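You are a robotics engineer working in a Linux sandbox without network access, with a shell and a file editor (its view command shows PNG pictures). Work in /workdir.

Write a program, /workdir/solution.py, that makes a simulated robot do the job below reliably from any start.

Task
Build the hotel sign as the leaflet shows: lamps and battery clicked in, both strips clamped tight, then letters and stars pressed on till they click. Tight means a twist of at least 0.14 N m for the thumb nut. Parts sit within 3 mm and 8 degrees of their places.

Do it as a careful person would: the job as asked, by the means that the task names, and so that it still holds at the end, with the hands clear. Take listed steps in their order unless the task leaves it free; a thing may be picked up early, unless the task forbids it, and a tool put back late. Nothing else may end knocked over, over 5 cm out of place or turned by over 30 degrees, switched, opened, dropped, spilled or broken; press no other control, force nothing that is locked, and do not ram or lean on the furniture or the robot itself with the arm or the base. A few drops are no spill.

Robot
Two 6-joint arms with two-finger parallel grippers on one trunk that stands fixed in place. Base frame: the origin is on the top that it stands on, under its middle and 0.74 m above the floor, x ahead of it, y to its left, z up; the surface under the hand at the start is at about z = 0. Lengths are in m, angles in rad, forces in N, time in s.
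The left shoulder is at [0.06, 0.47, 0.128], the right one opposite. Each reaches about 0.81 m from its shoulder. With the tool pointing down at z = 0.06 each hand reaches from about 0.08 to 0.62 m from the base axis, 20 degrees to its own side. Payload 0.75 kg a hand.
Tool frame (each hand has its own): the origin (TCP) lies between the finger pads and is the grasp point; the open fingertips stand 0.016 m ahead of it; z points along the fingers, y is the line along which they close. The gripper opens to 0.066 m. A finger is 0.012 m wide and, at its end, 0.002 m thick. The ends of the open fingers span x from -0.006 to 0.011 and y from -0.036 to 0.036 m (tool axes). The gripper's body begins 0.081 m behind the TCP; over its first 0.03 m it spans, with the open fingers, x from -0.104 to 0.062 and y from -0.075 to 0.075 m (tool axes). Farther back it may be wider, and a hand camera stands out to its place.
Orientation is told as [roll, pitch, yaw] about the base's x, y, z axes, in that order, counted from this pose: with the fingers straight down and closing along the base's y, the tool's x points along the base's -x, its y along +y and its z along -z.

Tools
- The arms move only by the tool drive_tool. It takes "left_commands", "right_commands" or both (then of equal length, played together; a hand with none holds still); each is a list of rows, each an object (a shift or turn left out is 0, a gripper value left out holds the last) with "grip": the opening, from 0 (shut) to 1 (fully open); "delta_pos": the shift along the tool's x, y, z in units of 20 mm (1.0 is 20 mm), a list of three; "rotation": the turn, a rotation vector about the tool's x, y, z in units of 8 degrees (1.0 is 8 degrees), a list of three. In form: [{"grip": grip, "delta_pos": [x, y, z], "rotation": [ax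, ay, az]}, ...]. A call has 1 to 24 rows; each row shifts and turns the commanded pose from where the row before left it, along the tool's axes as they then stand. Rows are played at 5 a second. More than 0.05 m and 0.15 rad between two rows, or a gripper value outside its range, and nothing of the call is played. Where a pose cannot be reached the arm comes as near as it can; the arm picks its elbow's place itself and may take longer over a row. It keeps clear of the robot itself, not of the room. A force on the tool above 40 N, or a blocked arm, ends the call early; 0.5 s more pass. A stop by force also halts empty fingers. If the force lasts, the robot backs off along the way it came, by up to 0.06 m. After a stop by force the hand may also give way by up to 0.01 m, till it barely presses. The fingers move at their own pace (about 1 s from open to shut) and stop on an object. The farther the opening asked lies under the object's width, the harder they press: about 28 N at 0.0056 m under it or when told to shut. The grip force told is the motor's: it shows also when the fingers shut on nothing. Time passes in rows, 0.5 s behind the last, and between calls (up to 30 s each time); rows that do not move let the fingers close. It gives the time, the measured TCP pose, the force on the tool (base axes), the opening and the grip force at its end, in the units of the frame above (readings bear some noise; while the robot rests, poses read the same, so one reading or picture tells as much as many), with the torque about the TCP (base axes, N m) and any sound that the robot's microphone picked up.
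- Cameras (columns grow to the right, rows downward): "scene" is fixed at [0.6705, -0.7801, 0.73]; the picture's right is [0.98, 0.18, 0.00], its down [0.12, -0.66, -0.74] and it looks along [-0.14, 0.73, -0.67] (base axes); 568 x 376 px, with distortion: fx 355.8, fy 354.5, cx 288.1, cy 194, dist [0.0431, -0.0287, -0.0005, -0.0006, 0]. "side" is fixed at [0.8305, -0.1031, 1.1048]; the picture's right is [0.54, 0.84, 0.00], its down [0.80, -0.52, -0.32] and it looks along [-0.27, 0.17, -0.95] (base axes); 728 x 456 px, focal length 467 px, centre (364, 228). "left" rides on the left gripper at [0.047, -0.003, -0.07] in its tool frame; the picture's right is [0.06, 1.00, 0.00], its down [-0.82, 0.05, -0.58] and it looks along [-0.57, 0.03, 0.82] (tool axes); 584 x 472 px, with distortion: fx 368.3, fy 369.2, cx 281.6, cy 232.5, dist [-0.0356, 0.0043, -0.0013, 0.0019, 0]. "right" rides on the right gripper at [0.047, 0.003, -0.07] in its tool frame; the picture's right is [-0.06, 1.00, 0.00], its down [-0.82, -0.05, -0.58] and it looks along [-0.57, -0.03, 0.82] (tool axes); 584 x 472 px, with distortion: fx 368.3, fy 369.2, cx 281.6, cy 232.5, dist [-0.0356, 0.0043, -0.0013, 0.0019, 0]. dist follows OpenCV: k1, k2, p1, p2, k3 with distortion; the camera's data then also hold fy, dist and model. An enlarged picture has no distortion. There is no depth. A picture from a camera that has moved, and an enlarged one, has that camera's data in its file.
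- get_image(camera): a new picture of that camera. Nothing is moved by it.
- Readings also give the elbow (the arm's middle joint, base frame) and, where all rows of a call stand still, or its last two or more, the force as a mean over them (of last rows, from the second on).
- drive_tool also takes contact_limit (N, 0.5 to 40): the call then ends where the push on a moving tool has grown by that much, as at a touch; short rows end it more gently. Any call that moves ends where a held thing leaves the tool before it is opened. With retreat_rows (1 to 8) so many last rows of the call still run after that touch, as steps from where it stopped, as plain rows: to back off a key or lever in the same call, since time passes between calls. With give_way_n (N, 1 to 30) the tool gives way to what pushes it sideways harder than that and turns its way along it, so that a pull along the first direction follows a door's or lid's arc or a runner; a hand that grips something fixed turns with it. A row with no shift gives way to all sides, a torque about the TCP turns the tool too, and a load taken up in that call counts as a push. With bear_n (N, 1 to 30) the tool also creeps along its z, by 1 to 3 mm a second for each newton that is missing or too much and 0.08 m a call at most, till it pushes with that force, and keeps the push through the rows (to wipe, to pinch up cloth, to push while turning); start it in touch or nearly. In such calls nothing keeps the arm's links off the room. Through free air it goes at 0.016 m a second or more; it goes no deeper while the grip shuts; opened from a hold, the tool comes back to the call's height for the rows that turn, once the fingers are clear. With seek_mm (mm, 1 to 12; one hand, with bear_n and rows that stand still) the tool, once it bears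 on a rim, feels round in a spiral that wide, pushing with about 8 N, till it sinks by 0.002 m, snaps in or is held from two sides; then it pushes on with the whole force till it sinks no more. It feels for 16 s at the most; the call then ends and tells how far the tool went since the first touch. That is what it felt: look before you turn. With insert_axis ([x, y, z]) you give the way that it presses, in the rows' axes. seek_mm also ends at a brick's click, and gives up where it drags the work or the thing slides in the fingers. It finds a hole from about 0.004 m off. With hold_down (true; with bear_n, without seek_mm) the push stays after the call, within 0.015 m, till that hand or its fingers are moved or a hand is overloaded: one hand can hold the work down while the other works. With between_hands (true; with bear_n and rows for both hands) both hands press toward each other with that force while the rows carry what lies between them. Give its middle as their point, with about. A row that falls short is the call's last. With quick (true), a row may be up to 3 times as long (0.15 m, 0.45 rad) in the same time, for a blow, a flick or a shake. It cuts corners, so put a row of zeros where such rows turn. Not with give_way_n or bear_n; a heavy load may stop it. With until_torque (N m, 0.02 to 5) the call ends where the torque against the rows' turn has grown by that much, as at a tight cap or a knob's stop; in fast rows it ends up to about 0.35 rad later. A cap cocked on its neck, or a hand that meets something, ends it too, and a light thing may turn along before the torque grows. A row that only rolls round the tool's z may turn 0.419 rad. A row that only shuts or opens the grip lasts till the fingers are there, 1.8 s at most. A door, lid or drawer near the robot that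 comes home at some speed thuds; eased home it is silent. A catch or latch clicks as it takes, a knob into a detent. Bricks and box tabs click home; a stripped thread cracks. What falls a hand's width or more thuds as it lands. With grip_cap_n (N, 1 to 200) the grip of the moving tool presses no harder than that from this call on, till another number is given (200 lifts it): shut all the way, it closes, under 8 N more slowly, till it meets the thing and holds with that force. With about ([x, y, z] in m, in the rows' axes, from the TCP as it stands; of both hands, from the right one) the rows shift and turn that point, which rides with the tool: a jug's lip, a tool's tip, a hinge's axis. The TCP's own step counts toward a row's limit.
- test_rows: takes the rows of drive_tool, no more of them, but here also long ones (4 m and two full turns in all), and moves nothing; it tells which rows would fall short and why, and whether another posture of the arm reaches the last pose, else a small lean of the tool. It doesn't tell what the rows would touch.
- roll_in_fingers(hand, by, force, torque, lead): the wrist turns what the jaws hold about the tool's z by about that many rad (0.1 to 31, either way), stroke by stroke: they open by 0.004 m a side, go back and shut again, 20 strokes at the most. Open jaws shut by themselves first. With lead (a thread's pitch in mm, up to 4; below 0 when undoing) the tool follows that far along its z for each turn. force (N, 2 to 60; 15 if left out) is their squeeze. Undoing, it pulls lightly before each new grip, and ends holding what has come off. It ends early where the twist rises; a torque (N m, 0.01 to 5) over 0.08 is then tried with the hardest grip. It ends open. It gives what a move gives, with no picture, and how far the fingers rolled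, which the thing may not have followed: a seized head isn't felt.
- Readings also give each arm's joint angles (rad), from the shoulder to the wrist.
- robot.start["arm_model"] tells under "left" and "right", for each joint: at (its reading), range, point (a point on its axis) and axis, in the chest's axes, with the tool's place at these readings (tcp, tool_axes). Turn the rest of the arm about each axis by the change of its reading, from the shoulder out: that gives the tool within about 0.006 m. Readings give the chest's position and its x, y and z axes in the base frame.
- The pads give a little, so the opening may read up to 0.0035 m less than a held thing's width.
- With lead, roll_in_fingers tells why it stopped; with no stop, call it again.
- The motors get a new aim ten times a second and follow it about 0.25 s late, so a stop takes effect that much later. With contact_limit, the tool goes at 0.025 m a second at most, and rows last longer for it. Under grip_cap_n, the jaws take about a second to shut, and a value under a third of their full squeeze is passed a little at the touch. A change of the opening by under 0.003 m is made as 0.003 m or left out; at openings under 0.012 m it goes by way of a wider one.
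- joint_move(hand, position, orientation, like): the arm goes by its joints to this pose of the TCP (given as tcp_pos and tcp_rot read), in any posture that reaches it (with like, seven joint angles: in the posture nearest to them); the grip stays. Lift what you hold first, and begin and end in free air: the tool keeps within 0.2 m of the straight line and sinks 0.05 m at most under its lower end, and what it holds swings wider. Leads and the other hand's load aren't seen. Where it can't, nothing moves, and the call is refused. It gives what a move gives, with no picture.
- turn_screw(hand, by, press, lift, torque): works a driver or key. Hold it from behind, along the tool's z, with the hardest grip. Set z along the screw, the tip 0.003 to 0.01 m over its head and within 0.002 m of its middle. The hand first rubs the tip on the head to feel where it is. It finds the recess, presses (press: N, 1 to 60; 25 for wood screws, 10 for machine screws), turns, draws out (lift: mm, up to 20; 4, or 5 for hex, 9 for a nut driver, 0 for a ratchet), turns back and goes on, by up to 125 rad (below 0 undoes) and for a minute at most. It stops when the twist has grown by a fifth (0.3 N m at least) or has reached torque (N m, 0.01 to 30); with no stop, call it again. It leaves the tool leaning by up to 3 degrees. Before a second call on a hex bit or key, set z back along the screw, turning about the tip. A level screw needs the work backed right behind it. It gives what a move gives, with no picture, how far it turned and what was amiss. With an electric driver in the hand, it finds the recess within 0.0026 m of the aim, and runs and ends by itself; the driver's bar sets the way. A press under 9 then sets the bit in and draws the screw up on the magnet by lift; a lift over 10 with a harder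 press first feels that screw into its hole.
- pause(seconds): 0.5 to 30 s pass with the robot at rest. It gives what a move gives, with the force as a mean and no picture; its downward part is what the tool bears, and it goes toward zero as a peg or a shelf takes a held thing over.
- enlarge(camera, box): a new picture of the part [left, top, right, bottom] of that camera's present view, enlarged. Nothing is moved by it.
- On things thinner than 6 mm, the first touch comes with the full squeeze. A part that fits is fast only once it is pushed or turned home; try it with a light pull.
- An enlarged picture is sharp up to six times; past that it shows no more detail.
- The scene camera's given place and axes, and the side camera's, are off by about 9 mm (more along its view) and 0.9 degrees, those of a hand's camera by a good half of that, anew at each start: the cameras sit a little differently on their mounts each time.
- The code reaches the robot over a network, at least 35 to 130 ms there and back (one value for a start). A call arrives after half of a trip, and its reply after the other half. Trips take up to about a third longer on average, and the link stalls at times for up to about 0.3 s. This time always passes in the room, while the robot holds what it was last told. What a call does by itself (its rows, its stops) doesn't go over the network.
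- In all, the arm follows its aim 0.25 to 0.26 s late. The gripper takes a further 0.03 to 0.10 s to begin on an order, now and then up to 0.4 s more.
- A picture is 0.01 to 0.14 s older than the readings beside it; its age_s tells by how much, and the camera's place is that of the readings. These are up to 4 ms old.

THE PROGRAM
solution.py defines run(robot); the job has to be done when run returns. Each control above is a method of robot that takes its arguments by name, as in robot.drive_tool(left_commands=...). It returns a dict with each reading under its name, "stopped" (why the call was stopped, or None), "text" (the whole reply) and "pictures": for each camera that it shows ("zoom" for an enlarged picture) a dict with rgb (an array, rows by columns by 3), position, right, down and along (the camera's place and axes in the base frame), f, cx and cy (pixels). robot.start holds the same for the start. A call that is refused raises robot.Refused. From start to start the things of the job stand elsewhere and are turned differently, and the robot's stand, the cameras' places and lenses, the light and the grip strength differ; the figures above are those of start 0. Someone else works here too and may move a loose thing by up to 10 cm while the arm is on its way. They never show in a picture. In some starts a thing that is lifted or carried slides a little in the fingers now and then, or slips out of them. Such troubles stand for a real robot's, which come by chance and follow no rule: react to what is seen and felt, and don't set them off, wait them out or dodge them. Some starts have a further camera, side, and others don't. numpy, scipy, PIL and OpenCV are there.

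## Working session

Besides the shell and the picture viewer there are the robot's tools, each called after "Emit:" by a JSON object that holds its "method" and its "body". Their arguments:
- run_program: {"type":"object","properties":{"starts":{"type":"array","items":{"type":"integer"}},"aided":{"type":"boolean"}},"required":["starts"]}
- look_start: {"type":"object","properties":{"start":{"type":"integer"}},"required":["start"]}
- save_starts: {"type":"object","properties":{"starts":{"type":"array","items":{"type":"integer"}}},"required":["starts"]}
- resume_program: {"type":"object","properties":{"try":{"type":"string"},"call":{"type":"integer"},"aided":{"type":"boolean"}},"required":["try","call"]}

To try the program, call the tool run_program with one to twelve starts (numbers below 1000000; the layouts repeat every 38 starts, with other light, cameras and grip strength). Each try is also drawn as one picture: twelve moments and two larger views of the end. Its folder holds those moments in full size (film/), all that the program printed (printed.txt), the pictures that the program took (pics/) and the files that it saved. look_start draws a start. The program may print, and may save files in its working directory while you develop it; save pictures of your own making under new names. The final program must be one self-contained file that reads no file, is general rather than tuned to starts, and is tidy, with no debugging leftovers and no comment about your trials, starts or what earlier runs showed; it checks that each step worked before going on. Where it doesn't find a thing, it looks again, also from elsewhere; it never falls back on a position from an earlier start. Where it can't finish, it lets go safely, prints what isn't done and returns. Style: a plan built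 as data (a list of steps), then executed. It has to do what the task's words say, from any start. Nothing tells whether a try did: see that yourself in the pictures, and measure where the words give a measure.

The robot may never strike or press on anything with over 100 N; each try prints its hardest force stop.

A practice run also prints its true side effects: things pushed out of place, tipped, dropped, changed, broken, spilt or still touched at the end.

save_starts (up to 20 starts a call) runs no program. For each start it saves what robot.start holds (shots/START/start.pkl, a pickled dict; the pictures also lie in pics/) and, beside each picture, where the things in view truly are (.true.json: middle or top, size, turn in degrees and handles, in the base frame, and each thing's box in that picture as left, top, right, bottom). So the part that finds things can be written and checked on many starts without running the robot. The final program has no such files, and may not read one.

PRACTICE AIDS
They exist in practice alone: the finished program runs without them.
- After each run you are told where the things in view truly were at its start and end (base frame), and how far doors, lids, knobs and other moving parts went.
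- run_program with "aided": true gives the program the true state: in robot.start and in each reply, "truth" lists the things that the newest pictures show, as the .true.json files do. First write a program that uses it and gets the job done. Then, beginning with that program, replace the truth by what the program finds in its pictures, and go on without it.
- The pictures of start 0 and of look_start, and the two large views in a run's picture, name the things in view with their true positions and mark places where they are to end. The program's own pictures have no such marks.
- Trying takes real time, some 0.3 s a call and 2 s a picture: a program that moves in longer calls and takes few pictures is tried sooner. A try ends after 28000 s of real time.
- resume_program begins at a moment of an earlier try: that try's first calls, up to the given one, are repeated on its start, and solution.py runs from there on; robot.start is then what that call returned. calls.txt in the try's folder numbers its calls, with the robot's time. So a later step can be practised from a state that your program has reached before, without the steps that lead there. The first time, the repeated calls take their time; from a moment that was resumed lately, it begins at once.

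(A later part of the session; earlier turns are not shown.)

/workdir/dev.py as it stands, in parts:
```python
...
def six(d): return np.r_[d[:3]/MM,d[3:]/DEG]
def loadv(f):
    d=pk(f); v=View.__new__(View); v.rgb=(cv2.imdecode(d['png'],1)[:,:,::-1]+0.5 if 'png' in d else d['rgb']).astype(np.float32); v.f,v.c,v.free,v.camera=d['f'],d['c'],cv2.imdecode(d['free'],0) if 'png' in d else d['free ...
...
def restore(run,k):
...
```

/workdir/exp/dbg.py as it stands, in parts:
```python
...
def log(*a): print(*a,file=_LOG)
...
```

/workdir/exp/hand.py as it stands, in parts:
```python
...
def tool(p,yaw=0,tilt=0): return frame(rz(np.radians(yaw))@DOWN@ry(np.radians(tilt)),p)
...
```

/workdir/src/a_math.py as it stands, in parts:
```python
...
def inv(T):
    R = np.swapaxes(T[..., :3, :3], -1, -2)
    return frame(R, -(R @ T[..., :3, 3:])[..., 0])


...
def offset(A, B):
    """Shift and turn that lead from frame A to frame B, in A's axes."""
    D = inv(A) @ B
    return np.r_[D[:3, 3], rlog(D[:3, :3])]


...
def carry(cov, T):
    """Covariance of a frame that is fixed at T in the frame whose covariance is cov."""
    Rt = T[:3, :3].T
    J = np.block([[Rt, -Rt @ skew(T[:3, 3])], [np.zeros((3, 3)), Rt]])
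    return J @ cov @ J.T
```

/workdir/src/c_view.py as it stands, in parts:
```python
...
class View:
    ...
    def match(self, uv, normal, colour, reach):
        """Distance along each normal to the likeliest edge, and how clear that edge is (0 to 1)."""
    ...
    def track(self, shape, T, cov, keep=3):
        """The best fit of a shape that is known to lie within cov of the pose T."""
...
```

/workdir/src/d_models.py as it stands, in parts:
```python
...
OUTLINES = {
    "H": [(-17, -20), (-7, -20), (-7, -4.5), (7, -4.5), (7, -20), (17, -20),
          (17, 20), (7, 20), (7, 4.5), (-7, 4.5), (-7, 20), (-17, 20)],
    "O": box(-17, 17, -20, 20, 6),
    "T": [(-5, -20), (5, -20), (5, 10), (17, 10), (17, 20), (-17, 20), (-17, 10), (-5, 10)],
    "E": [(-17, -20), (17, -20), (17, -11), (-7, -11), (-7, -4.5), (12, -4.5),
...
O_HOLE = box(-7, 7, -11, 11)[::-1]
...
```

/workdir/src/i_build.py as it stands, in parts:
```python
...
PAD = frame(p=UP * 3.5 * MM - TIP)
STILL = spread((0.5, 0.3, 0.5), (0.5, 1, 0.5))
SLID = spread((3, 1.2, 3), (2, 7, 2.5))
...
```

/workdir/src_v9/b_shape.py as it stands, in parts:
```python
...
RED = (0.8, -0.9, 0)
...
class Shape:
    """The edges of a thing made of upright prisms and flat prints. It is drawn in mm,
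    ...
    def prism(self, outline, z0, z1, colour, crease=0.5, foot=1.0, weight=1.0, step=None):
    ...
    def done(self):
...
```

View /workdir/tmp/o.png

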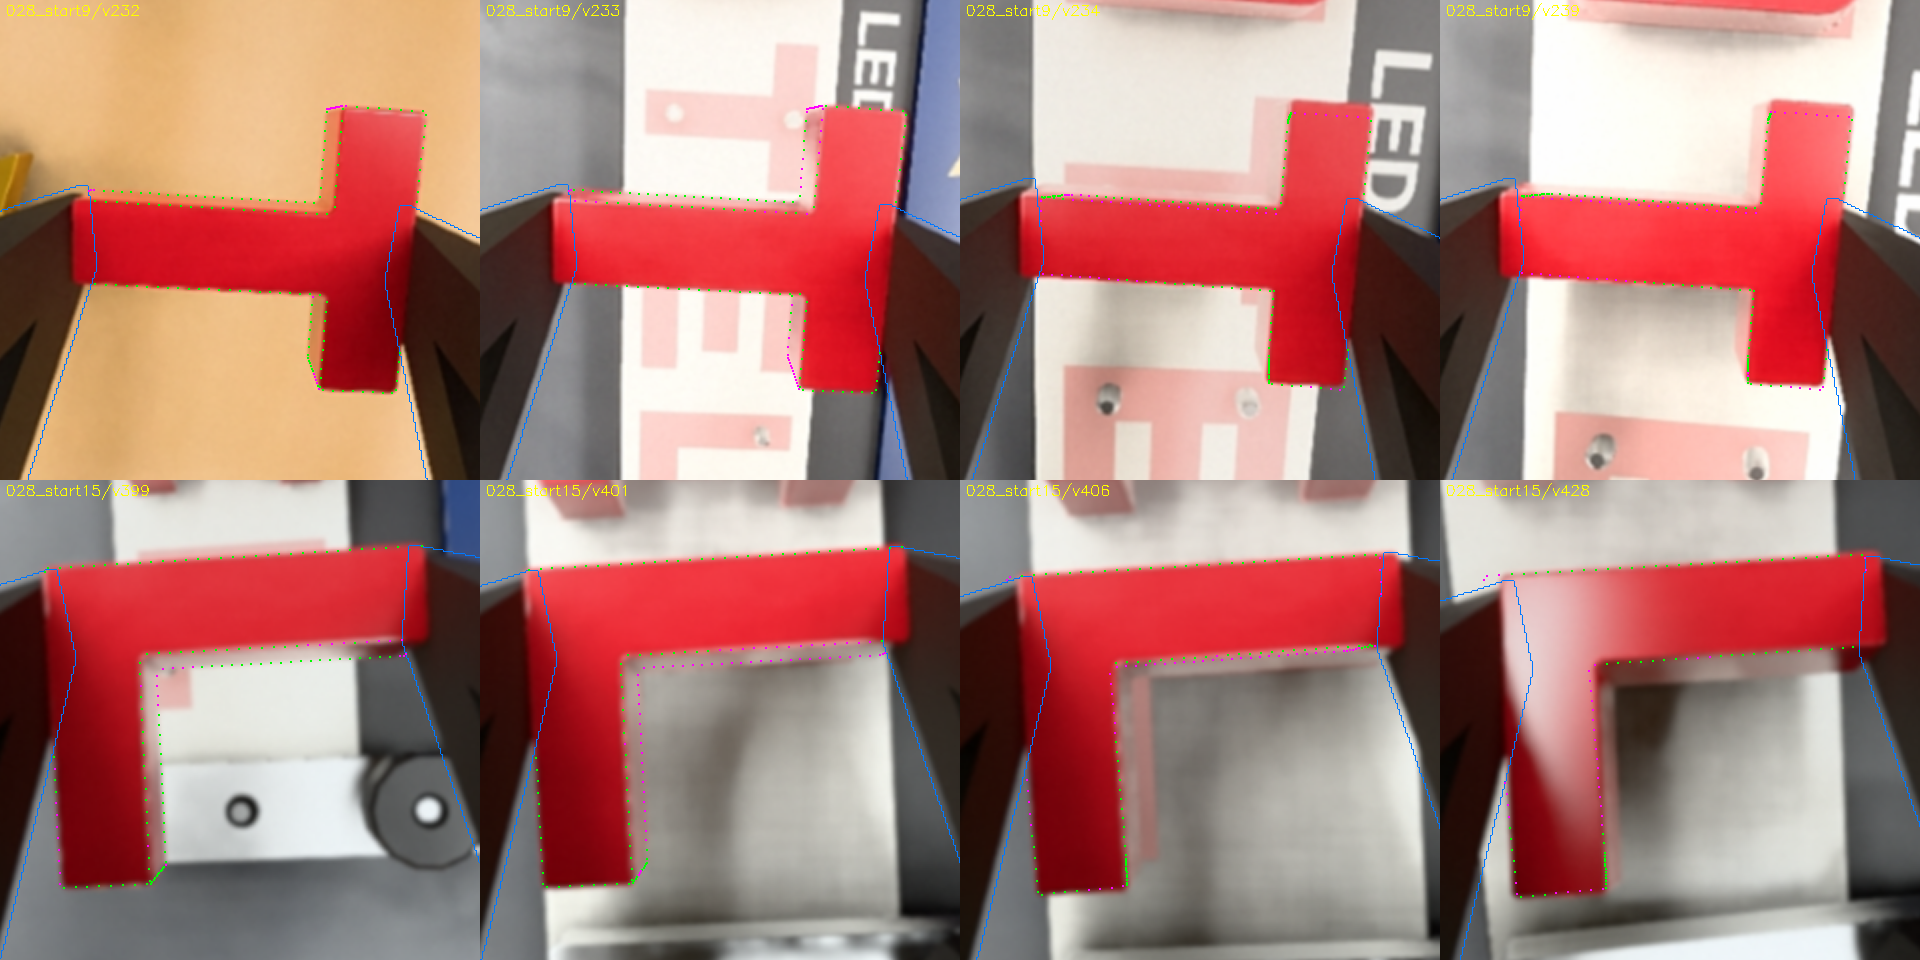

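```bash
cd /workdir; export PYTHONPATH=$PYTHONPATH:.; sed -n 150,175p src/c_view.py; cat > tmp/t33.py <<'EOF'
from dev import *
import re
def lshape(letter,crease,foot):
    s = Shape(1.2, bevel=0.24 * (letter != "O")).prism(OUTLINES[letter], 0, 14, RED,crease,foot)
    return (s.prism(O_HOLE, 0, 14, RED,crease,foot) if letter == "O" else s).done()
V={'old':(0.5,1),'new':(1,0.45)}
SH={k:{l:lshape(l,*p) for l in OUTLINES} for k,p in V.items()}
for run in sys.argv[1:]:
    b=restore(run,2); hands={'l':b.left,'r':b.right}; kind=None; state={}; out={k:'' for k in V}; h=None
    for l in list(open(f'runs/{run}/log.txt'))+['STEP']:
        if l.startswith('STEP'):
            if kind and out['old']: print(run,kind); [print('    ',k,o) for k,o in out.items()]
            m=re.match(r'STEP \d+ press on the (\w) ',l); kind=m and m[1]; out={k:'' for k in V}
        if not kind: continue
        if l.startswith('     '): h=hands[l.split()[0]]; last=l.split()[1]
        if l.startswith(('  load','  sight')):
            v,P=loadv(glob.glob(f'runs/{run}/{l.split()[-1]}_*.pkl')[0]); tool=v.camera@inv(h.mount)
            for k in V:
                shape=SH[k][kind]
                if l.startswith('  load'): hold,sup,doubt=inv(tool)@P[0],0,SLID
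                else: (hold,sup),doubt=state[k],STILL
                fit=v.track(shape,tool@hold,carry(doubt,PAD@hold)); s0=fit.support; tag=''
                if fit.support<max(0.55,sup-0.1):
                    slid=v.track(shape,tool@hold,carry(doubt+2*SLID,PAD@hold),5)
                    if slid.support>fit.support+0.08: fit=slid; tag='%s/%s SLID %.2f>%.2f %s'%(l.split()[-1],last,s0,fit.support,six(offset(hold,inv(tool)@fit.pose)).round().astype(int).tolist())
                if l.startswith('  load'): tag='| %.2f %s'%(fit.support,six(offset(hold,inv(tool)@fit.pose)).round(1).tolist())
                state[k]=inv(tool)@fit.pose,fit.support; out[k]+=' '+(tag or '%d'%(fit.support*10))
EOF
python3 tmp/t33.py 028_start9 028_start15 028_start4 028_start6 | cut -c1-330
```

```text
            if blur <= 0.8:
                return [T @ nudge(root @ c) for c in pool[:keep]]

    def track(self, shape, T, cov, keep=3):
        """The best fit of a shape that is known to lie within cov of the pose T."""
        fits = [self.fit(shape, start, cov, (4, 3, 2, 2), T) for start in self.slide(shape, T, cov, keep=keep)]
        fits.append(self.fit(shape, T, cov))
        prior, most = np.linalg.inv(cov), max(1, *(fit.edges for fit in fits))

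        def merit(fit):
            away = offset(T, fit.pose)
            return fit.evidence / most - 0.003 * away @ prior @ away

        if shape.high[0] > 0.1:
            best = max(fits, key=merit).pose
            fits += [self.fit(shape, best @ flat(x * MM, 0), cov, (3, 2, 2), T) for x in (-3, 3)]
        return max(fits, key=merit)


class Plan:
    """A picture as seen square onto a plane, for finding outlines that lie in or near that plane."""

    LEVELS, PAD = 5, 60

    def __init__(self, view, plane, area, cell):
        coarse = stack(*every(np.arange(area[0], area[1], 0.01), np.arange(area[2], area[3], 0.01)), 0.0)
028_start9 H
     old  | 0.68 [0.0, -0.0, 0.0, -0.0, -0.3, -0.0] | 0.76 [-0.0, -0.0, 0.0, -0.0, 0.2, -0.1] 6 5 5 5 5
     new  | 0.67 [-0.1, 0.2, 0.1, 1.9, 0.5, -0.2] | 0.75 [-0.0, -0.1, -0.1, -0.5, -0.2, 0.1] 7 6 6 6 6
028_start9 O
     old  | 0.77 [0.0, 0.0, 0.0, 0.0, -0.0, -0.0] 6 6 6 6 6 6 7
     new  | 0.83 [-0.1, -0.0, -0.0, -0.3, 0.4, -0.1] 7 7 7 7 8 8 7
028_start9 T
     old  | 0.85 [0.0, -0.0, -0.0, -0.2, -0.0, -0.0] 7 v234/glide SLID 0.61>0.70 [2, 3, -6, 7, -3, 0] 6 6 6 6 6 v240/bear SLID 0.59>0.70 [3, 0, 4, 1, -3, -1] | 0.78 [0.0, 0.0, -0.0, 0.0, 0.0, 0.0] | 0.84 [-0.0, -0.0, 0.0, 0.0, -0.0, 0.0] 8 6 6 6 6 6 5 5 6 6 6 6 6 6 6 6 6 6 6 5 6 6 6 6 6 6 6
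     new  | 0.84 [-0.0, -0.0, 0.1, 0.2, -0.2, 0.0] 7 7 7 8 8 8 8 v240/bear SLID 0.45>0.81 [-3, 0, 9, 7, 16, 0] | 0.79 [0.1, 0.0, -0.0, 0.2, -0.3, 0.2] | 0.82 [0.0, 0.1, -0.1, 0.8, 0.1, 0.3] 8 7 6 7 7 7 7 7 7 7 7 7 7 7 7 7 7 7 7 7 7 7 7 7 7 7 7
028_start9 E
     old  | 0.81 [0.0, -0.0, 0.0, -0.0, 0.0, 0.0] 7 7 7 6
     new  | 0.79 [-0.0, -0.1, 0.0, -0.4, 0.1, 0.3] 7 7 7 7
028_start9 L
     old  | 0.93 [0.0, 0.0, 0.0, 0.1, 0.0, -0.0] | 0.90 [0.0, -0.0, 0.0, -0.0, -0.1, 0.0] 7 6 6 6 6 6 6 6 6 6
     new  | 0.90 [-0.0, -0.0, -0.0, -0.3, -0.0, 0.0] | 0.85 [-0.0, 0.0, -0.1, -0.1, 1.2, -0.1] 7 6 7 7 7 7 7 7 7 7
028_start15 H
     old  | 0.80 [-0.0, 0.0, -0.0, 0.0, 0.0, 0.0] 7 7 7 7 7 7 7 6
     new  | 0.81 [0.0, 0.1, -0.0, 0.1, -0.0, 0.1] 7 7 7 7 7 7 7 7
028_start15 O
     old  | 0.88 [0.0, -0.0, -0.0, -0.0, -0.0, 0.0] | 0.70 [0.1, -0.0, 0.1, 0.2, -0.5, 0.0] 7 6 6 6 6 6 6
     new  | 0.89 [0.0, -0.1, -0.1, -0.3, -0.1, 0.0] | 0.80 [0.5, -0.0, 0.4, 0.5, -2.1, 0.0] 7 7 7 7 7 7 7
028_start15 T
     old  | 0.90 [-0.5, -0.3, 0.0, -2.2, 2.3, -0.1] | 0.80 [-0.0, -0.0, 0.0, -0.0, -0.1, -0.0] 6 5 5 5 5 5 5
     new  | 0.89 [-0.6, -0.3, 0.0, -2.0, 2.3, -0.0] | 0.77 [-0.0, -0.1, 0.5, -0.5, -1.9, 0.0] 6 6 6 6 6 6 6
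028_start15 E
     old  | 0.82 [0.0, 0.0, 0.0, 0.0, -0.2, 0.0] | 0.81 [0.0, -0.0, -0.0, -0.0, -0.2, 0.0] 6 6 6 6 6 6 6 5
     new  | 0.81 [-0.1, -0.1, -0.1, -0.3, 0.4, -0.1] | 0.79 [-0.1, -0.0, 0.2, 0.0, 0.7, 0.1] 7 7 7 7 7 7 7 6
028_start15 L
     old  | 0.85 [0.2, 1.7, 1.5, 7.3, 0.8, -1.3] | 0.82 [0.0, 0.0, 0.1, 0.2, 0.1, -0.0] 7 6 5 5 v403/inch SLID 0.55>0.83 [-1, -3, -2, -8, 4, 1] 7 8 8 8 8 8 8 7 8 8 7 8 8 8 7 6 6 7 6 7 7 7 6 6 7 7 6 7 7 7 7 7 7 7 7 7 7 7 6 6 7 7 7 7 7 7 7 7 7 7 7 7 7 7 7 | 0.88 [-0.0, -0.0, 0.0, 0.0, 0.0, 0.0] 8 8 7 7 7 5
     new  | 0.82 [0.2, 1.2, 1.3, 5.0, 0.5, -1.1] | 0.84 [-0.6, 0.0, 0.2, 0.6, 3.9, -0.1] v399/jump SLID 0.70>0.83 [1, 0, -1, -2, -4, 1] 7 7 7 6 7 7 6 6 7 7 7 7 7 7 7 7 7 7 v418/bear SLID 0.67>0.76 [1, 0, 1, 0, -6, 0] 7 7 7 7 7 8 7 7 7 7 7 7 7 7 7 7 7 7 7 7 7 7 7 7 6 7 7 7 7 7 7 7 7 7 7 7 7 7 7 7 | 0.86 [0.1, 0.0, 0.0, 0.5, -0.4,
028_start4 H
     old  | 0.90 [-0.0, -0.0, -0.0, 0.0, 0.0, -0.0] | 0.86 [0.0, 0.0, 0.0, 0.0, -0.1, -0.0] 8 6 7 7 7 7 7 7 7 7 7 7
     new  | 0.87 [0.0, -0.1, -0.0, -0.1, -0.2, -0.0] | 0.86 [-0.0, -0.1, -0.1, -0.6, 0.3, -0.0] 7 7 7 8 8 8 8 7 7 7 8 7
028_start4 O
     old  | 0.64 [0.0, -0.4, -0.2, -2.0, 0.3, -0.3] 6 v275/glide SLID 0.57>0.66 [-1, 0, 0, 2, 5, 0] 7 6 7 6 6 6 6 6 6 6 7 7 7 7 7 7 7 7 7 7 7 7 6 7 6 7 6 6 7 7 7 7 7 7 7 8 7 7 6 6 6 7 6 7 7 7
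     new  | 0.74 [-0.0, 0.0, 0.1, 0.3, 0.3, 0.0] 7 7 7 7 7 7 7 7 7 7 7 7 8 8 8 8 8 8 8 8 8 8 8 8 8 8 8 8 8 8 8 8 8 8 8 8 8 8 8 8 7 8 8 8 7 8 8 8
028_start4 T
     old  | 0.98 [0.0, -0.1, 0.2, -0.4, 0.1, -0.1] 9 9 9 9 9 9 9 9 9 9 9 9 9 9 9 9 9
     new  | 0.97 [0.0, -0.1, 0.1, -0.3, 0.0, -0.1] 9 9 9 9 9 9 9 9 9 9 9 9 9 9 9 9 9
028_start4 E
     old  | 0.79 [0.0, -0.0, -0.0, 0.0, -0.0, 0.0] 8 6 6 6 6 6 6
     new  | 0.81 [0.1, 0.1, -0.1, 0.4, -0.2, -0.2] 8 7 7 7 7 7 7
028_start4 L
     old  | 0.91 [-0.0, 0.2, -0.3, 1.1, 0.2, 0.0] | 0.91 [0.0, 0.0, 0.0, 0.0, 0.0, -0.0] 6 7 6 6 6
     new  | 0.87 [-0.0, 0.3, -0.4, 1.7, 0.1, 0.0] | 0.89 [-0.0, 0.0, -0.0, -0.2, 0.2, -0.1] 6 7 7 7 7
028_start6 H
     old  | 0.81 [0.0, -0.0, 0.0, -0.0, -0.0, 0.0] | 0.75 [-0.0, -0.0, -0.0, -0.0, -0.0, 0.0] 7 6 5 6 6 6 5
     new  | 0.82 [-0.0, 0.1, -0.1, 0.5, 0.3, 0.0] | 0.73 [-0.1, -0.2, -0.1, -0.7, 0.2, 0.1] 8 7 7 7 7 7 7
028_start6 O
     old  | 0.73 [-0.0, -0.0, -0.0, -0.0, 0.1, 0.0] | 0.79 [0.0, 0.0, 0.0, 0.0, -0.0, 0.0] 7 6 5 5 5 5 5
     new  | 0.80 [0.0, 0.1, -0.0, 0.3, -0.0, 0.0] | 0.84 [-0.0, 0.0, -0.0, 0.1, 0.0, 0.1] 7 7 7 7 7 7 7
028_start6 T
     old  | 0.85 [-0.0, -0.0, 0.0, -0.1, -0.0, -0.0] 8 7 7 7 6
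     new  | 0.80 [-0.1, 0.0, -0.1, 0.9, 0.4, -0.0] 7 7 8 7 7
028_start6 E
     old  | 0.80 [-0.0, 0.0, 0.0, 0.0, 0.0, 0.0] 8 6 6 6 6 6 6 6
     new  | 0.82 [0.1, -0.0, -0.1, 0.1, -0.1, 0.2] 8 7 7 7 7 7 7 7
028_start6 L
     old  | 0.92 [-0.0, 0.0, 0.0, 0.1, 0.0, 0.0] 8 8 7 7 7 7
     new  | 0.92 [0.0, 0.0, -0.0, -0.1, -0.1, -0.1] 8 8 7 8 8 8
```

```bash
cd /workdir && cp -r src src_v10 && wc -l src/* && cat src/i_build.py
```

```text
   117 src/a_math.py
   132 src/b_shape.py
   236 src/c_view.py
   155 src/d_models.py
   313 src/e_hand.py
   269 src/f_world.py
   204 src/g_scout.py
   387 src/h_plan.py
   481 src/i_build.py
    60 src/j_run.py
  2354 total


# ---------------------------------------------------------------- handling the parts

# How far above its seat a part first meets its pegs, how far it is lowered from there, and below
# which height it is surely on them (mm).
ENTRY = {"lamp": (6.4, 4, 3.7), "battery": (6.4, 4, 3.7), "letter strip": (13, 7, 8), "star strip": (13, 7, 8),
         "bar": (20, 7, 6), "nut": (10.3, 8, 7.2), "star": (6.7, 4, 4.3), **dict.fromkeys(OUTLINES, (7, 4, 4.3))}
THUMB = {"O": [(-12, 0), (12, 0)], "E": [(-12, 0), (-12, 0)], "L": [(-12, 5), (3, -15)]}
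FEELING = np.vstack([np.zeros((3, 2)), ring(0, 0, 1.2, 6)[[0, 3, 1, 4, 2, 5]], np.zeros(2)]) * MM
PAD = frame(p=UP * 3.5 * MM - TIP)
STILL = spread((0.5, 0.3, 0.5), (0.5, 1, 0.5))
SLID = spread((3, 1.2, 3), (2, 7, 2.5))
NEAR = spread((1.5, 1.5, 1.5), (0.5, 0.5, 0.6))
SPINDLE = TIP - (0.5 * MM, 0, 0)
SNUG, TIGHT = 0.17, 0.27


class Builder(Planner):
    """The skills. Each checks its result and raises Trouble if that isn't as it should be."""

    def __init__(self, robot):
        super().__init__(robot)
        self.scene, self.trying = np.zeros(3), []

    # seeing from near by

    def see_thing(self, hand, thing):
        before = thing.pose
        if not self.world.verify([hand.look()], thing):
            raise Trouble(f"the {thing.kind} isn't where it was")
        return offset(before, thing.pose)

    def see_stance(self, thing):
        """From above, a thing on its side looks alike either way round; so look at its top or its underside."""
        hand, face = self.nearer(thing.middle), thing.pose[:3, 2]
        x, y, _ = face * np.sign(face @ (thing.middle - hand.shoulder))
        for view in self.peek(hand, thing.middle, 0.17, 45 * DEG, math.atan2(y, x)):
            poses = thing.pose, thing.pose @ frame(ry(math.pi), UP * thing.shape.top)
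            fit = max((view.track(SHAPES[thing.kind], T, spread(3, 2)) for T in poses), key=lambda f: f.support)
            thing.pose = fit.pose

    def check_load(self, hand):
        if hand.width < hand.held - 3 * MM:
            raise Trouble(f"the {hand.load.kind} has slipped out of the fingers")

    def see_load(self, hand, doubt=STILL):
        """Find how the part lies in the fingers; gives the picture with that part blanked out."""
        self.check_load(hand)
        view, load = hand.look(), hand.load
        fit = view.track(load.shape, hand.pose @ hand.hold, carry(doubt, PAD @ hand.hold))
        if fit.support < max(0.55, hand.support - 0.1):
            slid = view.track(load.shape, hand.pose @ hand.hold, carry(doubt + 2 * SLID, PAD @ hand.hold), 5)
            fit = slid if slid.support > fit.support + 0.08 else fit
        if fit.support < 0.4:
            raise Trouble(f"the {load.kind} can't be made out in the fingers")
        hand.hold, hand.support, load.pose = inv(hand.pose) @ fit.pose, fit.support, fit.pose
        view.hide(load.hull(view))
        return view

    def see_seat(self, hand, view, kind, seat, anew=False):
        """The frame of a seat, from the case and, for what goes on a strip, from that strip."""
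        case = self.see_case(hand, view, NEAR * (4 if anew else 1), anew=anew)
        if case is None:
            raise Trouble("the case can't be made out")
        base = "star strip" if kind == "star" else "letter strip" if kind in OUTLINES else None
        if base:
            for other, place in self.world.built:
                if place[2, 3] > (RIM + 2) * MM:
                    view.hide(Thing(other, case @ place).hull(view))
            place = dict(self.world.built)[base]
            fit = view.fit(SHAPES[base], case @ place, spread((0.7, 0.7, 0.3), (0.1, 0.1, 0.2)), (4, 3, 2))
            case = fit.pose @ flat(0, -np.sign(place[1, 3]) * ROW * MM, -RIM * MM)
        return case @ seat

    def sight(self, hand, seat, anew=False):
        target = self.see_seat(hand, self.see_load(hand), hand.load.kind, seat, anew)
        hand.load.pose = hand.pose @ hand.hold
        return target

    # taking and putting down

    def come_down(self, hand, T, opening):
        hand.glide(T, grip=opening, step=0.015)
        for _ in range(3):
            miss = apply(T, TIP) - hand.tip
            if hand.reply["stopped"] or norm(miss[:2]) < 1.3 * MM and abs(miss[2]) < 2 * MM:
                break
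            hand.inch(hand.tip, miss)
        if hand.reply["stopped"] or hand.tip[2] > apply(T, TIP)[2] + 5 * MM:
            raise Trouble("the fingers met something on their way down")

    def pick(self, thing, seat):
        """Take a thing in the way that suits its seat best, and give the hand that has it."""
        self.scene, sure = thing.middle, False
        for k in range(6):
            if tilt_of(thing.pose) > TOPPLED and not sure:
                sure = True
                self.see_stance(thing)
            hand, T, opening = self.route(thing, seat)
            if not hand:
                if k:
                    raise OutOfReach(f"no way is seen to bring the {thing.kind} to its place")
                if not self.confirm(thing):
                    raise Trouble(f"the {thing.kind} isn't where it seemed to be")
                continue
            grip, self.trying = inv(thing.pose) @ T, [T]
            self.travel(hand, hovering(T, thing.middle))
            hand.spread()
            change = self.see_thing(hand, thing)
            if norm(change[:3]) < 8 * MM and norm(change[3:]) < 6 * DEG:
                hand.glide(above(thing.pose @ grip, 0.028))
                T, before = thing.pose @ grip, thing.middle
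                change = self.see_thing(hand, thing)
                if norm(change[:2]) < 3.5 * MM and norm(change[3:]) < 30 * DEG:
                    break
        else:
            raise Trouble(f"the {thing.kind} doesn't lie as it seemed to")
        T = thing.pose @ grip if norm(change[3:]) < 5 * DEG else shifted(T, thing.middle - before)
        if opening < hand.width - 0.01:
            hand.grip(opening)
        self.come_down(hand, T, opening)
        hand.load, hand.hold, hand.support, thing.origin = thing, inv(hand.pose) @ thing.pose, 0.0, thing.pose
        hand.grip(0)
        hand.held = max(hand.width, 8 * MM, min(g[4] for g in GRIPS[thing.kind]) * MM / 2)
        self.check_load(hand)
        self.rise(hand, 0.11 if thing.kind in RAILED[:2] else CLEAR)
        askew = not np.isfinite(firmness(thing.kind, grip[None])[0])
        self.see_load(hand, SLID + askew * spread(1, (8, 4, 15)))
        self.trying = []
        return hand

    def let_go(self, hand):
        """Open the fingers as far as there is room for, and draw the hand back."""
        thing, hand.load = hand.load, None
        openings = np.minimum(hand.width + np.array([16, 12, 8, 5]) * MM, OPEN)
        over, _ = self.world.relief(thing).gaps(hand, np.tile(above(hand.pose, 2 * MM), (4, 1, 1)), openings)
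        hand.grip(openings[np.argmax(np.r_[over[1][:3] >= 0, True])])
        if thing:
            thing.pose = hand.pose @ hand.hold
        self.rise(hand)

    def put(self, hand, pose):
        thing, T = hand.load, pose @ inv(hand.hold)
        self.travel(hand, above(T, CLEAR))
        self.check_load(hand)
        self.scene = pose[:3, 3]
        if self.on_case(pose[:3, 3]):
            view, place = hand.look(), inv(self.case.pose) @ T
            view.hide(Thing(thing.kind, hand.pose @ hand.hold).hull(view))
            case = self.see_case(hand, view, NEAR * 4)
            T = T if case is None else case @ place
        hand.glide(above(T, 0.03), above(T, 0.012))
        miss = apply(above(T, 0.012), TIP) - hand.tip
        if norm(miss[:2]) > 1.5 * MM:
            hand.inch(hand.tip, miss)
        hand.glide(above(T, -MM), step=0.004)
        self.let_go(hand)
        thing.pose = level(thing.pose, self.world.floor(thing.kind, level(thing.pose)))

    def on_case(self, point):
        return self.case.shape.height_at(apply(inv(self.case.pose), point)) > 0

    def fetch(self, kind, seat):
        """Get a part of this kind into a hand that can set it in; gives that hand and the seat as
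        turned to suit it. On the way the part may be put down and taken anew."""
        if not self.world.of(kind):
            self.hunt(kind, self.home(kind), 41, True)
        if not self.world.of(kind):
            raise Trouble(f"no {kind} is to be found")
        thing = min(self.world.of(kind), key=lambda t: (
            not self.on_case(t.middle), t.misses, min(ease.grip(t.middle) for ease in self.ease.values())))
        thing.misses += 1
        for _ in range(4):
            hand = self.pick(thing, self.case.pose @ seat)
            _, _, pose, turn = self.onward(hand, thing, inv(hand.hold)[None], np.array([hand.width]), np.zeros(1),
                                           self.case.pose @ seat, 1.0)
            if turn is not None:
                return hand, seat @ turn
            if pose is None:
                raise Trouble(f"the {kind} lies badly in the fingers")
            self.put(hand, pose)
        raise OutOfReach(f"the {kind} doesn't get into a hand that reaches its place")

    # setting in

    def heights(self, thing, target):
        """How far the lowest and the highest corner of a part's underside are over its seat."""
        x, y = every(*np.array([thing.shape.low, thing.shape.high]).T * 0.7)
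        z = apply(inv(target) @ thing.pose, stack(x, y, 0.0))[:, 2]
        return z.min(), z.max()

    def clearance(self, thing, target):
        return self.heights(thing, target)[0] - ENTRY[thing.kind][0] * MM

    def aim(self, hand, seat, target, aside):
        """Bring the part to where it comes down square on its pegs as the shoulder sinks; gives the
        seat's frame as seen then."""
        thing = hand.load
        for _ in range(6):
            middle, free = thing.pose[:3, 3], self.clearance(thing, target)
            arc, wanted = hand.levers(middle)[:3, 1], free if 1.5 * MM < free < 9 * MM else 5 * MM
            miss = np.r_[(apply(target, np.r_[aside, 0]) - middle + wanted * arc / arc[2])[:2], wanted - free]
            turn = -yaw_of(inv(target) @ thing.pose) * (thing.kind != "nut")
            if norm(miss) + abs(turn) * norm(thing.shape.high) * 0.7 < 0.65 * MM:
                break
            hand.inch(middle, miss, turn)
            target = self.sight(hand, seat)
        return target

    def enter(self, hand, seat):
        """Thread the held part onto its pegs, pressing if it is one that clicks; gives the seat's frame."""
        thing, bias = hand.load, np.zeros(2)
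        top, depth, down = np.array(ENTRY[thing.kind]) * MM
        self.travel(hand, above(self.case.pose @ seat @ inv(hand.hold), CLEAR))
        self.scene = apply(self.case.pose, seat[:3, 3])
        target = self.sight(hand, seat, anew=True)
        for attempt, feeling in enumerate(FEELING):
            askew = tilt_of(inv(target) @ thing.pose) > 3 * DEG or np.ptp(self.heights(thing, target)) > 4 * MM
            for height in (top + 0.02, top + 0.007) if askew or not attempt else ():
                T = above(target @ inv(hand.hold), height)
                if not np.isfinite(hand.strain(T)):
                    raise Trouble(f"the place of the {thing.kind} is no longer within reach")
                hand.glide(T, step=0.015)
                target = self.sight(hand, seat)
            if not np.isfinite(firmness(thing.kind, inv(hand.hold)[None], 3)[0]):
                raise Trouble(f"the {thing.kind} has slid in the fingers")
            aside = bias + feeling
            target = self.aim(hand, seat, target, aside)
            hand.sink(thing.pose[:3, 3], self.heights(thing, target)[1] - top + depth)
            target = self.sight(hand, seat)
            if thing.kind not in LAID:
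                square = norm((inv(target) @ thing.pose)[:2, 3] - aside) < 1.6 * MM
                most = min(26 + 3 * attempt, 37) if thing.kind in ("lamp", "battery") else 26
                self.press_held(hand, target, most if square else 13)
                if "snap" in hand.heard:
                    return target
            elif self.heights(thing, target)[1] < top - 2 * MM:
                height = max(down - 6 * MM, sticking_out(inv(hand.hold)[None])[0] - MM)
                hand.glide(above(target @ inv(hand.hold), height), step=0.005)
            target = self.sight(hand, seat)
            if self.heights(thing, target)[1] < down:
                return target
            bias = self.misjudged(hand, target)
            hand.sink(thing.pose[:3, 3], self.clearance(thing, target) - 5 * MM)
            target = self.sight(hand, seat)
        raise Trouble(f"the {thing.kind} doesn't go on")

    def misjudged(self, hand, target):
        """A part that stands level on top of its pegs is at a known height. If it is seen at another, its
        distance from the camera is misjudged, and so it is seen this far beside its true place."""
        seen = inv(target) @ hand.load.pose
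        ray = seen[:3, 3] - (inv(target) @ hand.pose @ hand.mount)[:3, 3]
        error = np.clip(seen[2, 3] - ENTRY[hand.load.kind][0] * MM, -1.5 * MM, 2 * MM)
        return error * ray[:2] / ray[2] * (tilt_of(seen) < 4 * DEG)

    def press(self, hand, point, stuck=lambda force: False):
        """Push a point of the tool down, harder and harder till the click, and keep the tool from tipping."""
        upright, extra, firmer = hand.pose[:3, :3], np.zeros(3), np.zeros(3)
        for force in (13, 20, 26, 32, 37, 44):
            if "snap" in hand.heard or hand.reply["stopped"] or stuck(force):
                break
            tipped = rlog(upright @ hand.pose[:3, :3].T)
            firmer += 0.5 * tipped
            hand.bear(apply(hand.pose, point), UP * force + extra, tipped + firmer)
            extra += 0.6 * (UP * force - hand.force)
        hand.bear(apply(hand.pose, point), UP * 4, rlog(upright @ hand.pose[:3, :3].T) * ("snap" not in hand.heard))

    def press_held(self, hand, target, most):
        """Press the held part down, with more than this force only if it has begun to go onto its pegs."""
        def stuck(force):
            hand.load.pose = hand.pose @ hand.hold
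            return force > (37 if self.heights(hand.load, target)[1] < ENTRY[hand.load.kind][2] * MM else most)

        self.press(hand, TIP, stuck)

    def thumb(self, hand, thing, seat, spot):
        """Press on the top of a part that is on its pegs, with the lower edge of the shut fingertips."""
        target = self.see_laid(hand, thing, seat, 5.5 * MM)
        R, spot = (target @ inv(hand.hold))[:3, :3], np.r_[np.array(spot) * MM, thing.shape.top]
        edge = TIP + (np.clip(-R[2, 0] / (6 * DEG), -1, 1) * 5 * MM, 0, 0)
        hand.glide(frame(R, apply(thing.pose, spot) + UP * 0.02 - R @ edge), grip=32 * MM)
        self.see_laid(hand, thing, seat, 5.5 * MM)
        hand.grip(0)
        hand.glide(frame(R, apply(thing.pose, spot) + UP * 5 * MM - R @ edge), step=0.008)
        for _ in range(4):
            point = apply(hand.pose, edge)
            miss = apply(thing.pose, spot) + UP * 2 * MM - point
            if norm(miss * (1, 1, 0.5)) < 1.2 * MM:
                break
            hand.inch(point, miss)
        self.press(hand, edge)
        self.rise(hand)

    def keep(self, thing, seat):
        self.world.things.remove(thing)
        self.expected[thing.kind] -= 1
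        self.world.build(self.world.built + [(thing.kind, seat)])

    # the steps

    def see_laid(self, hand, thing, seat, most):
        """Check that a part that was let go lies at most this high over its seat; gives the seat's frame."""
        if hand.width < 30 * MM or thing.kind in LAID:
            hand.spread()
        view, loose = hand.look(), spread((1, 1, 3), (1, 1, 0.5))
        fit = view.track(thing.shape, self.case.pose @ above(seat, max(most - 4 * MM, 0)), NEAR + loose)
        thing.pose = fit.pose
        view.hide(thing.hull(view))
        camera, target = view.camera, self.see_seat(hand, view, thing.kind, seat)
        thing.pose = view.camera @ inv(camera) @ fit.pose
        if fit.support < 0.5 or norm((inv(target) @ thing.pose)[:2, 3]) > 2.5 * MM or self.heights(thing, target)[1] > most:
            raise Trouble(f"the {thing.kind} hasn't come down on its seat")
        return target

    def click(self, kind, seat):
        hand, seat = self.fetch(kind, seat)
        thing, hand.heard = hand.load, ""
        self.enter(hand, seat)
        self.let_go(hand)
        for spot in THUMB.get(kind, [(0, 0)] * 2) * 2:
            if "snap" not in hand.heard:
                self.thumb(hand, thing, seat, spot)
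        if "snap" not in hand.heard:
            self.see_laid(hand, thing, seat, 1.3 * MM)
        self.keep(thing, seat)

    def lay(self, kind, seat):
        hand, seat = self.fetch(kind, seat)
        thing = hand.load
        self.enter(hand, seat)
        self.let_go(hand)
        off = inv(self.see_laid(hand, thing, seat, (8 if kind == "nut" else 4.5) * MM)) @ thing.pose
        self.keep(thing, seat @ (flat(0, 0, off[2, 3]) if kind == "nut" else level(off, 0)))

    def see_nut(self, hand, seat):
        """Where the fingertips should be to turn the nut, and how high the nut stands over its seat."""
        view, (_, last) = hand.look(), self.world.built[-1]
        nut = Thing("nut", self.case.pose @ last)
        nut.pose = view.track(nut.shape, nut.pose, NEAR + spread((0.5, 0.5, 1.5), 0)).pose
        view.hide(nut.hull(view))
        camera, target = view.camera, self.see_seat(hand, view, "nut", seat)
        height = (inv(target) @ view.camera @ inv(camera) @ nut.pose)[2, 3]
        self.world.build(self.world.built[:-1] + [("nut", above(seat, max(height, 0)))])
        return target[:3, 3] + UP * NUT_GRIP, height

    def tighten(self, kind, seat):
        relief = self.world.relief()
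        hand = min(self.hands, key=lambda h: self.spindle(h, self.case.pose @ seat, relief)[1])
        q, cost = self.spindle(hand, self.case.pose @ seat, relief)
        if not np.isfinite(cost):
            raise OutOfReach("no hand can turn the nut where it is")
        self.scene = apply(self.case.pose, seat[:3, 3])
        (first, last), upright = q[[0, -1], 5] - hand.error[5], hand.fk(q[0])
        self.travel(hand, above(upright, 0.06))
        hand.spread()
        self.see_seat(hand, hand.look(), "case", np.eye(4), anew=True)
        for height in (0.025, 0.002):
            goal, R = self.see_nut(hand, seat)[0], upright[:3, :3]
            hand.glide(frame(R, goal + UP * height - R @ SPINDLE), grip=32 * MM, step=0.015)
        for _ in range(math.ceil(70 / (last - first))):
            for _ in range(3):
                goal, height = self.see_nut(hand, seat)
                point = apply(hand.pose, SPINDLE)
                if norm((goal - point) * (1, 1, 0.55)) < 1.4 * MM:
                    break
                hand.inch(point, goal - point)
            hand.grip(0)
            tight = self.twist(hand, last)
            hand.grip(32 * MM)
            if tight:
                self.rise(hand)
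                if height > 2.5 * MM:
                    raise Trouble("the nut is stiff but not down")
                return self.world.build(self.world.built[:-1] + [("nut", seat)])
            for _ in range(3):
                if hand.tip[2] < goal[2] - 3.5 * MM:
                    hand.inch(hand.tip, UP * (goal[2] - hand.tip[2]))
            hand.roll(first, SPINDLE)
        raise Trouble("the nut doesn't come tight")

    def check_nut(self, hand):
        if abs(hand.width - 21 * MM) > 3 * MM:
            raise Trouble("the fingers have no hold of the nut")

    def twist(self, hand, last):
        """Turn the nut till the wrist is at its end or it is tight, which is then told."""
        self.check_nut(hand)
        hand.roll(last, SPINDLE, until_torque=SNUG)
        for _ in range(20):
            self.check_nut(hand)
            if hand.torque > TIGHT or hand.q[5] > last - 0.1:
                break
            hand.roll(hand.q[5] + 0.2, SPINDLE)
        tight = hand.torque > TIGHT
        if hand.torque > 0.1:
            hand.roll(hand.q[5], SPINDLE)
        return tight

    def bring(self, jobs, *later, shunned=()):
        """Drag the case to where the hands reach the places of these parts with ease."""
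        for k in range(8):
            drag = self.case_drag(jobs, list(later), shunned, 0.5 + 0.5 * k)
            if not drag:
                return
            self.drag(*drag)

    def drag(self, hand, hold, width, path):
        start, opening = self.case.pose, min(width + 12 * MM, OPEN)
        self.scene = start[:3, 3]
        self.travel(hand, above(start @ hold, CLEAR))
        hand.spread()
        case = self.see_seat(hand, hand.look(), "case", np.eye(4), anew=True)
        if apart(start, case) > 0.015:
            return
        hand.glide(above(case @ hold, 0.028), grip=opening)
        self.come_down(hand, self.see_seat(hand, hand.look(), "case", np.eye(4)) @ hold, opening)
        hold = inv(self.case.pose) @ hand.pose
        hand.grip(0)
        behind = np.zeros(3)
        for part in np.array_split(path, math.ceil(len(path) / 5)) + [path[-1:]]:
            if abs(hand.width - width) > 5 * MM or hand.reply["stopped"] or apart(self.case.pose, path[-1]) < 4 * MM:
                break
            hand.glide(*shifted(part @ hold, behind + UP * 1.5 * MM), step=0.016)
            behind += (apply(part[-1] @ hold, TIP) - hand.tip) * (1, 1, 0)
            self.case.pose = level(hand.pose @ inv(hold), 0)
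            self.see_case(hand, hand.look(), spread((2, 2, 1), (0.3, 0.3, 4)), 100, anew=False)
            if apart(self.case.pose, part[-1]) > 0.025:
                break
        hand.grip(min(hand.width + 12 * MM, OPEN))
        self.rise(hand)
        self.look_at_case(hand)

    def look_at_case(self, hand):
        for slant in (25, 40, 10):
            for view in self.peek(hand, self.case.pose[:3, 3], 0.25, slant * DEG):
                if self.see_case(hand, view, spread((5, 5, 1), (0.3, 0.3, 5)), 20) is not None:
                    return
        raise Trouble("the case can't be made out")

    def clear(self):
        for hand in self.hands:
            self.park(hand)

    # after trouble

    def set_aside(self, hand):
        """Put down what a hand holds: on a free spot, where it came from, or else right below the hand."""
        thing = hand.load
        if hand.width > hand.held - 3 * MM:
            self.rise(hand)
            relief = self.world.relief(thing)
            _, _, pose, _ = self.onward(hand, thing, inv(hand.hold)[None], np.array([hand.width]), np.zeros(1), None)
            for pose in [pose] * (pose is not None) + [thing.origin]:
                free = (relief.height(apply(pose, thing.shape.point), 1) < pose[2, 3] + 5 * MM).all()
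                if free and np.isfinite(relief.cost(hand, above(pose, 3 * MM) @ inv(hand.hold), hand.width)):
                    return self.put(hand, pose)
            P = np.vstack([apply(hand.pose @ hand.hold, thing.shape.point), hand.tip])
            hand.glide(shifted(hand.pose, -UP * (P[:, 2] - relief.height(P, 1)).min()), step=0.008)
        self.scene = hand.tip
        self.let_go(hand)
        self.world.things.remove(thing)

    def recover(self):
        """Empty the hands and look again at the case and at the place where things went wrong."""
        self.failed, self.trying = self.failed + self.trying, []
        for hand in self.hands:
            if hand.load:
                self.set_aside(hand)
            elif hand.tip[2] < CLEAR - 0.01:
                self.let_go(hand)
        if not self.world.of("case"):
            return
        self.look_at_case(self.nearer(self.case.middle))
        for distance, slant in ((0.27, 27), (0.22, 5), (0.22, 40)):
            self.seek(self.scene * (1, 1, 0), distance, slant * DEG, True)
            if not any(n > 0 for kind, n in self.missing().items() if kind not in FURNITURE):
                return
        for kind in self.expected:
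            if kind not in FURNITURE:
                self.hunt(kind, self.scene, 6, True)
```

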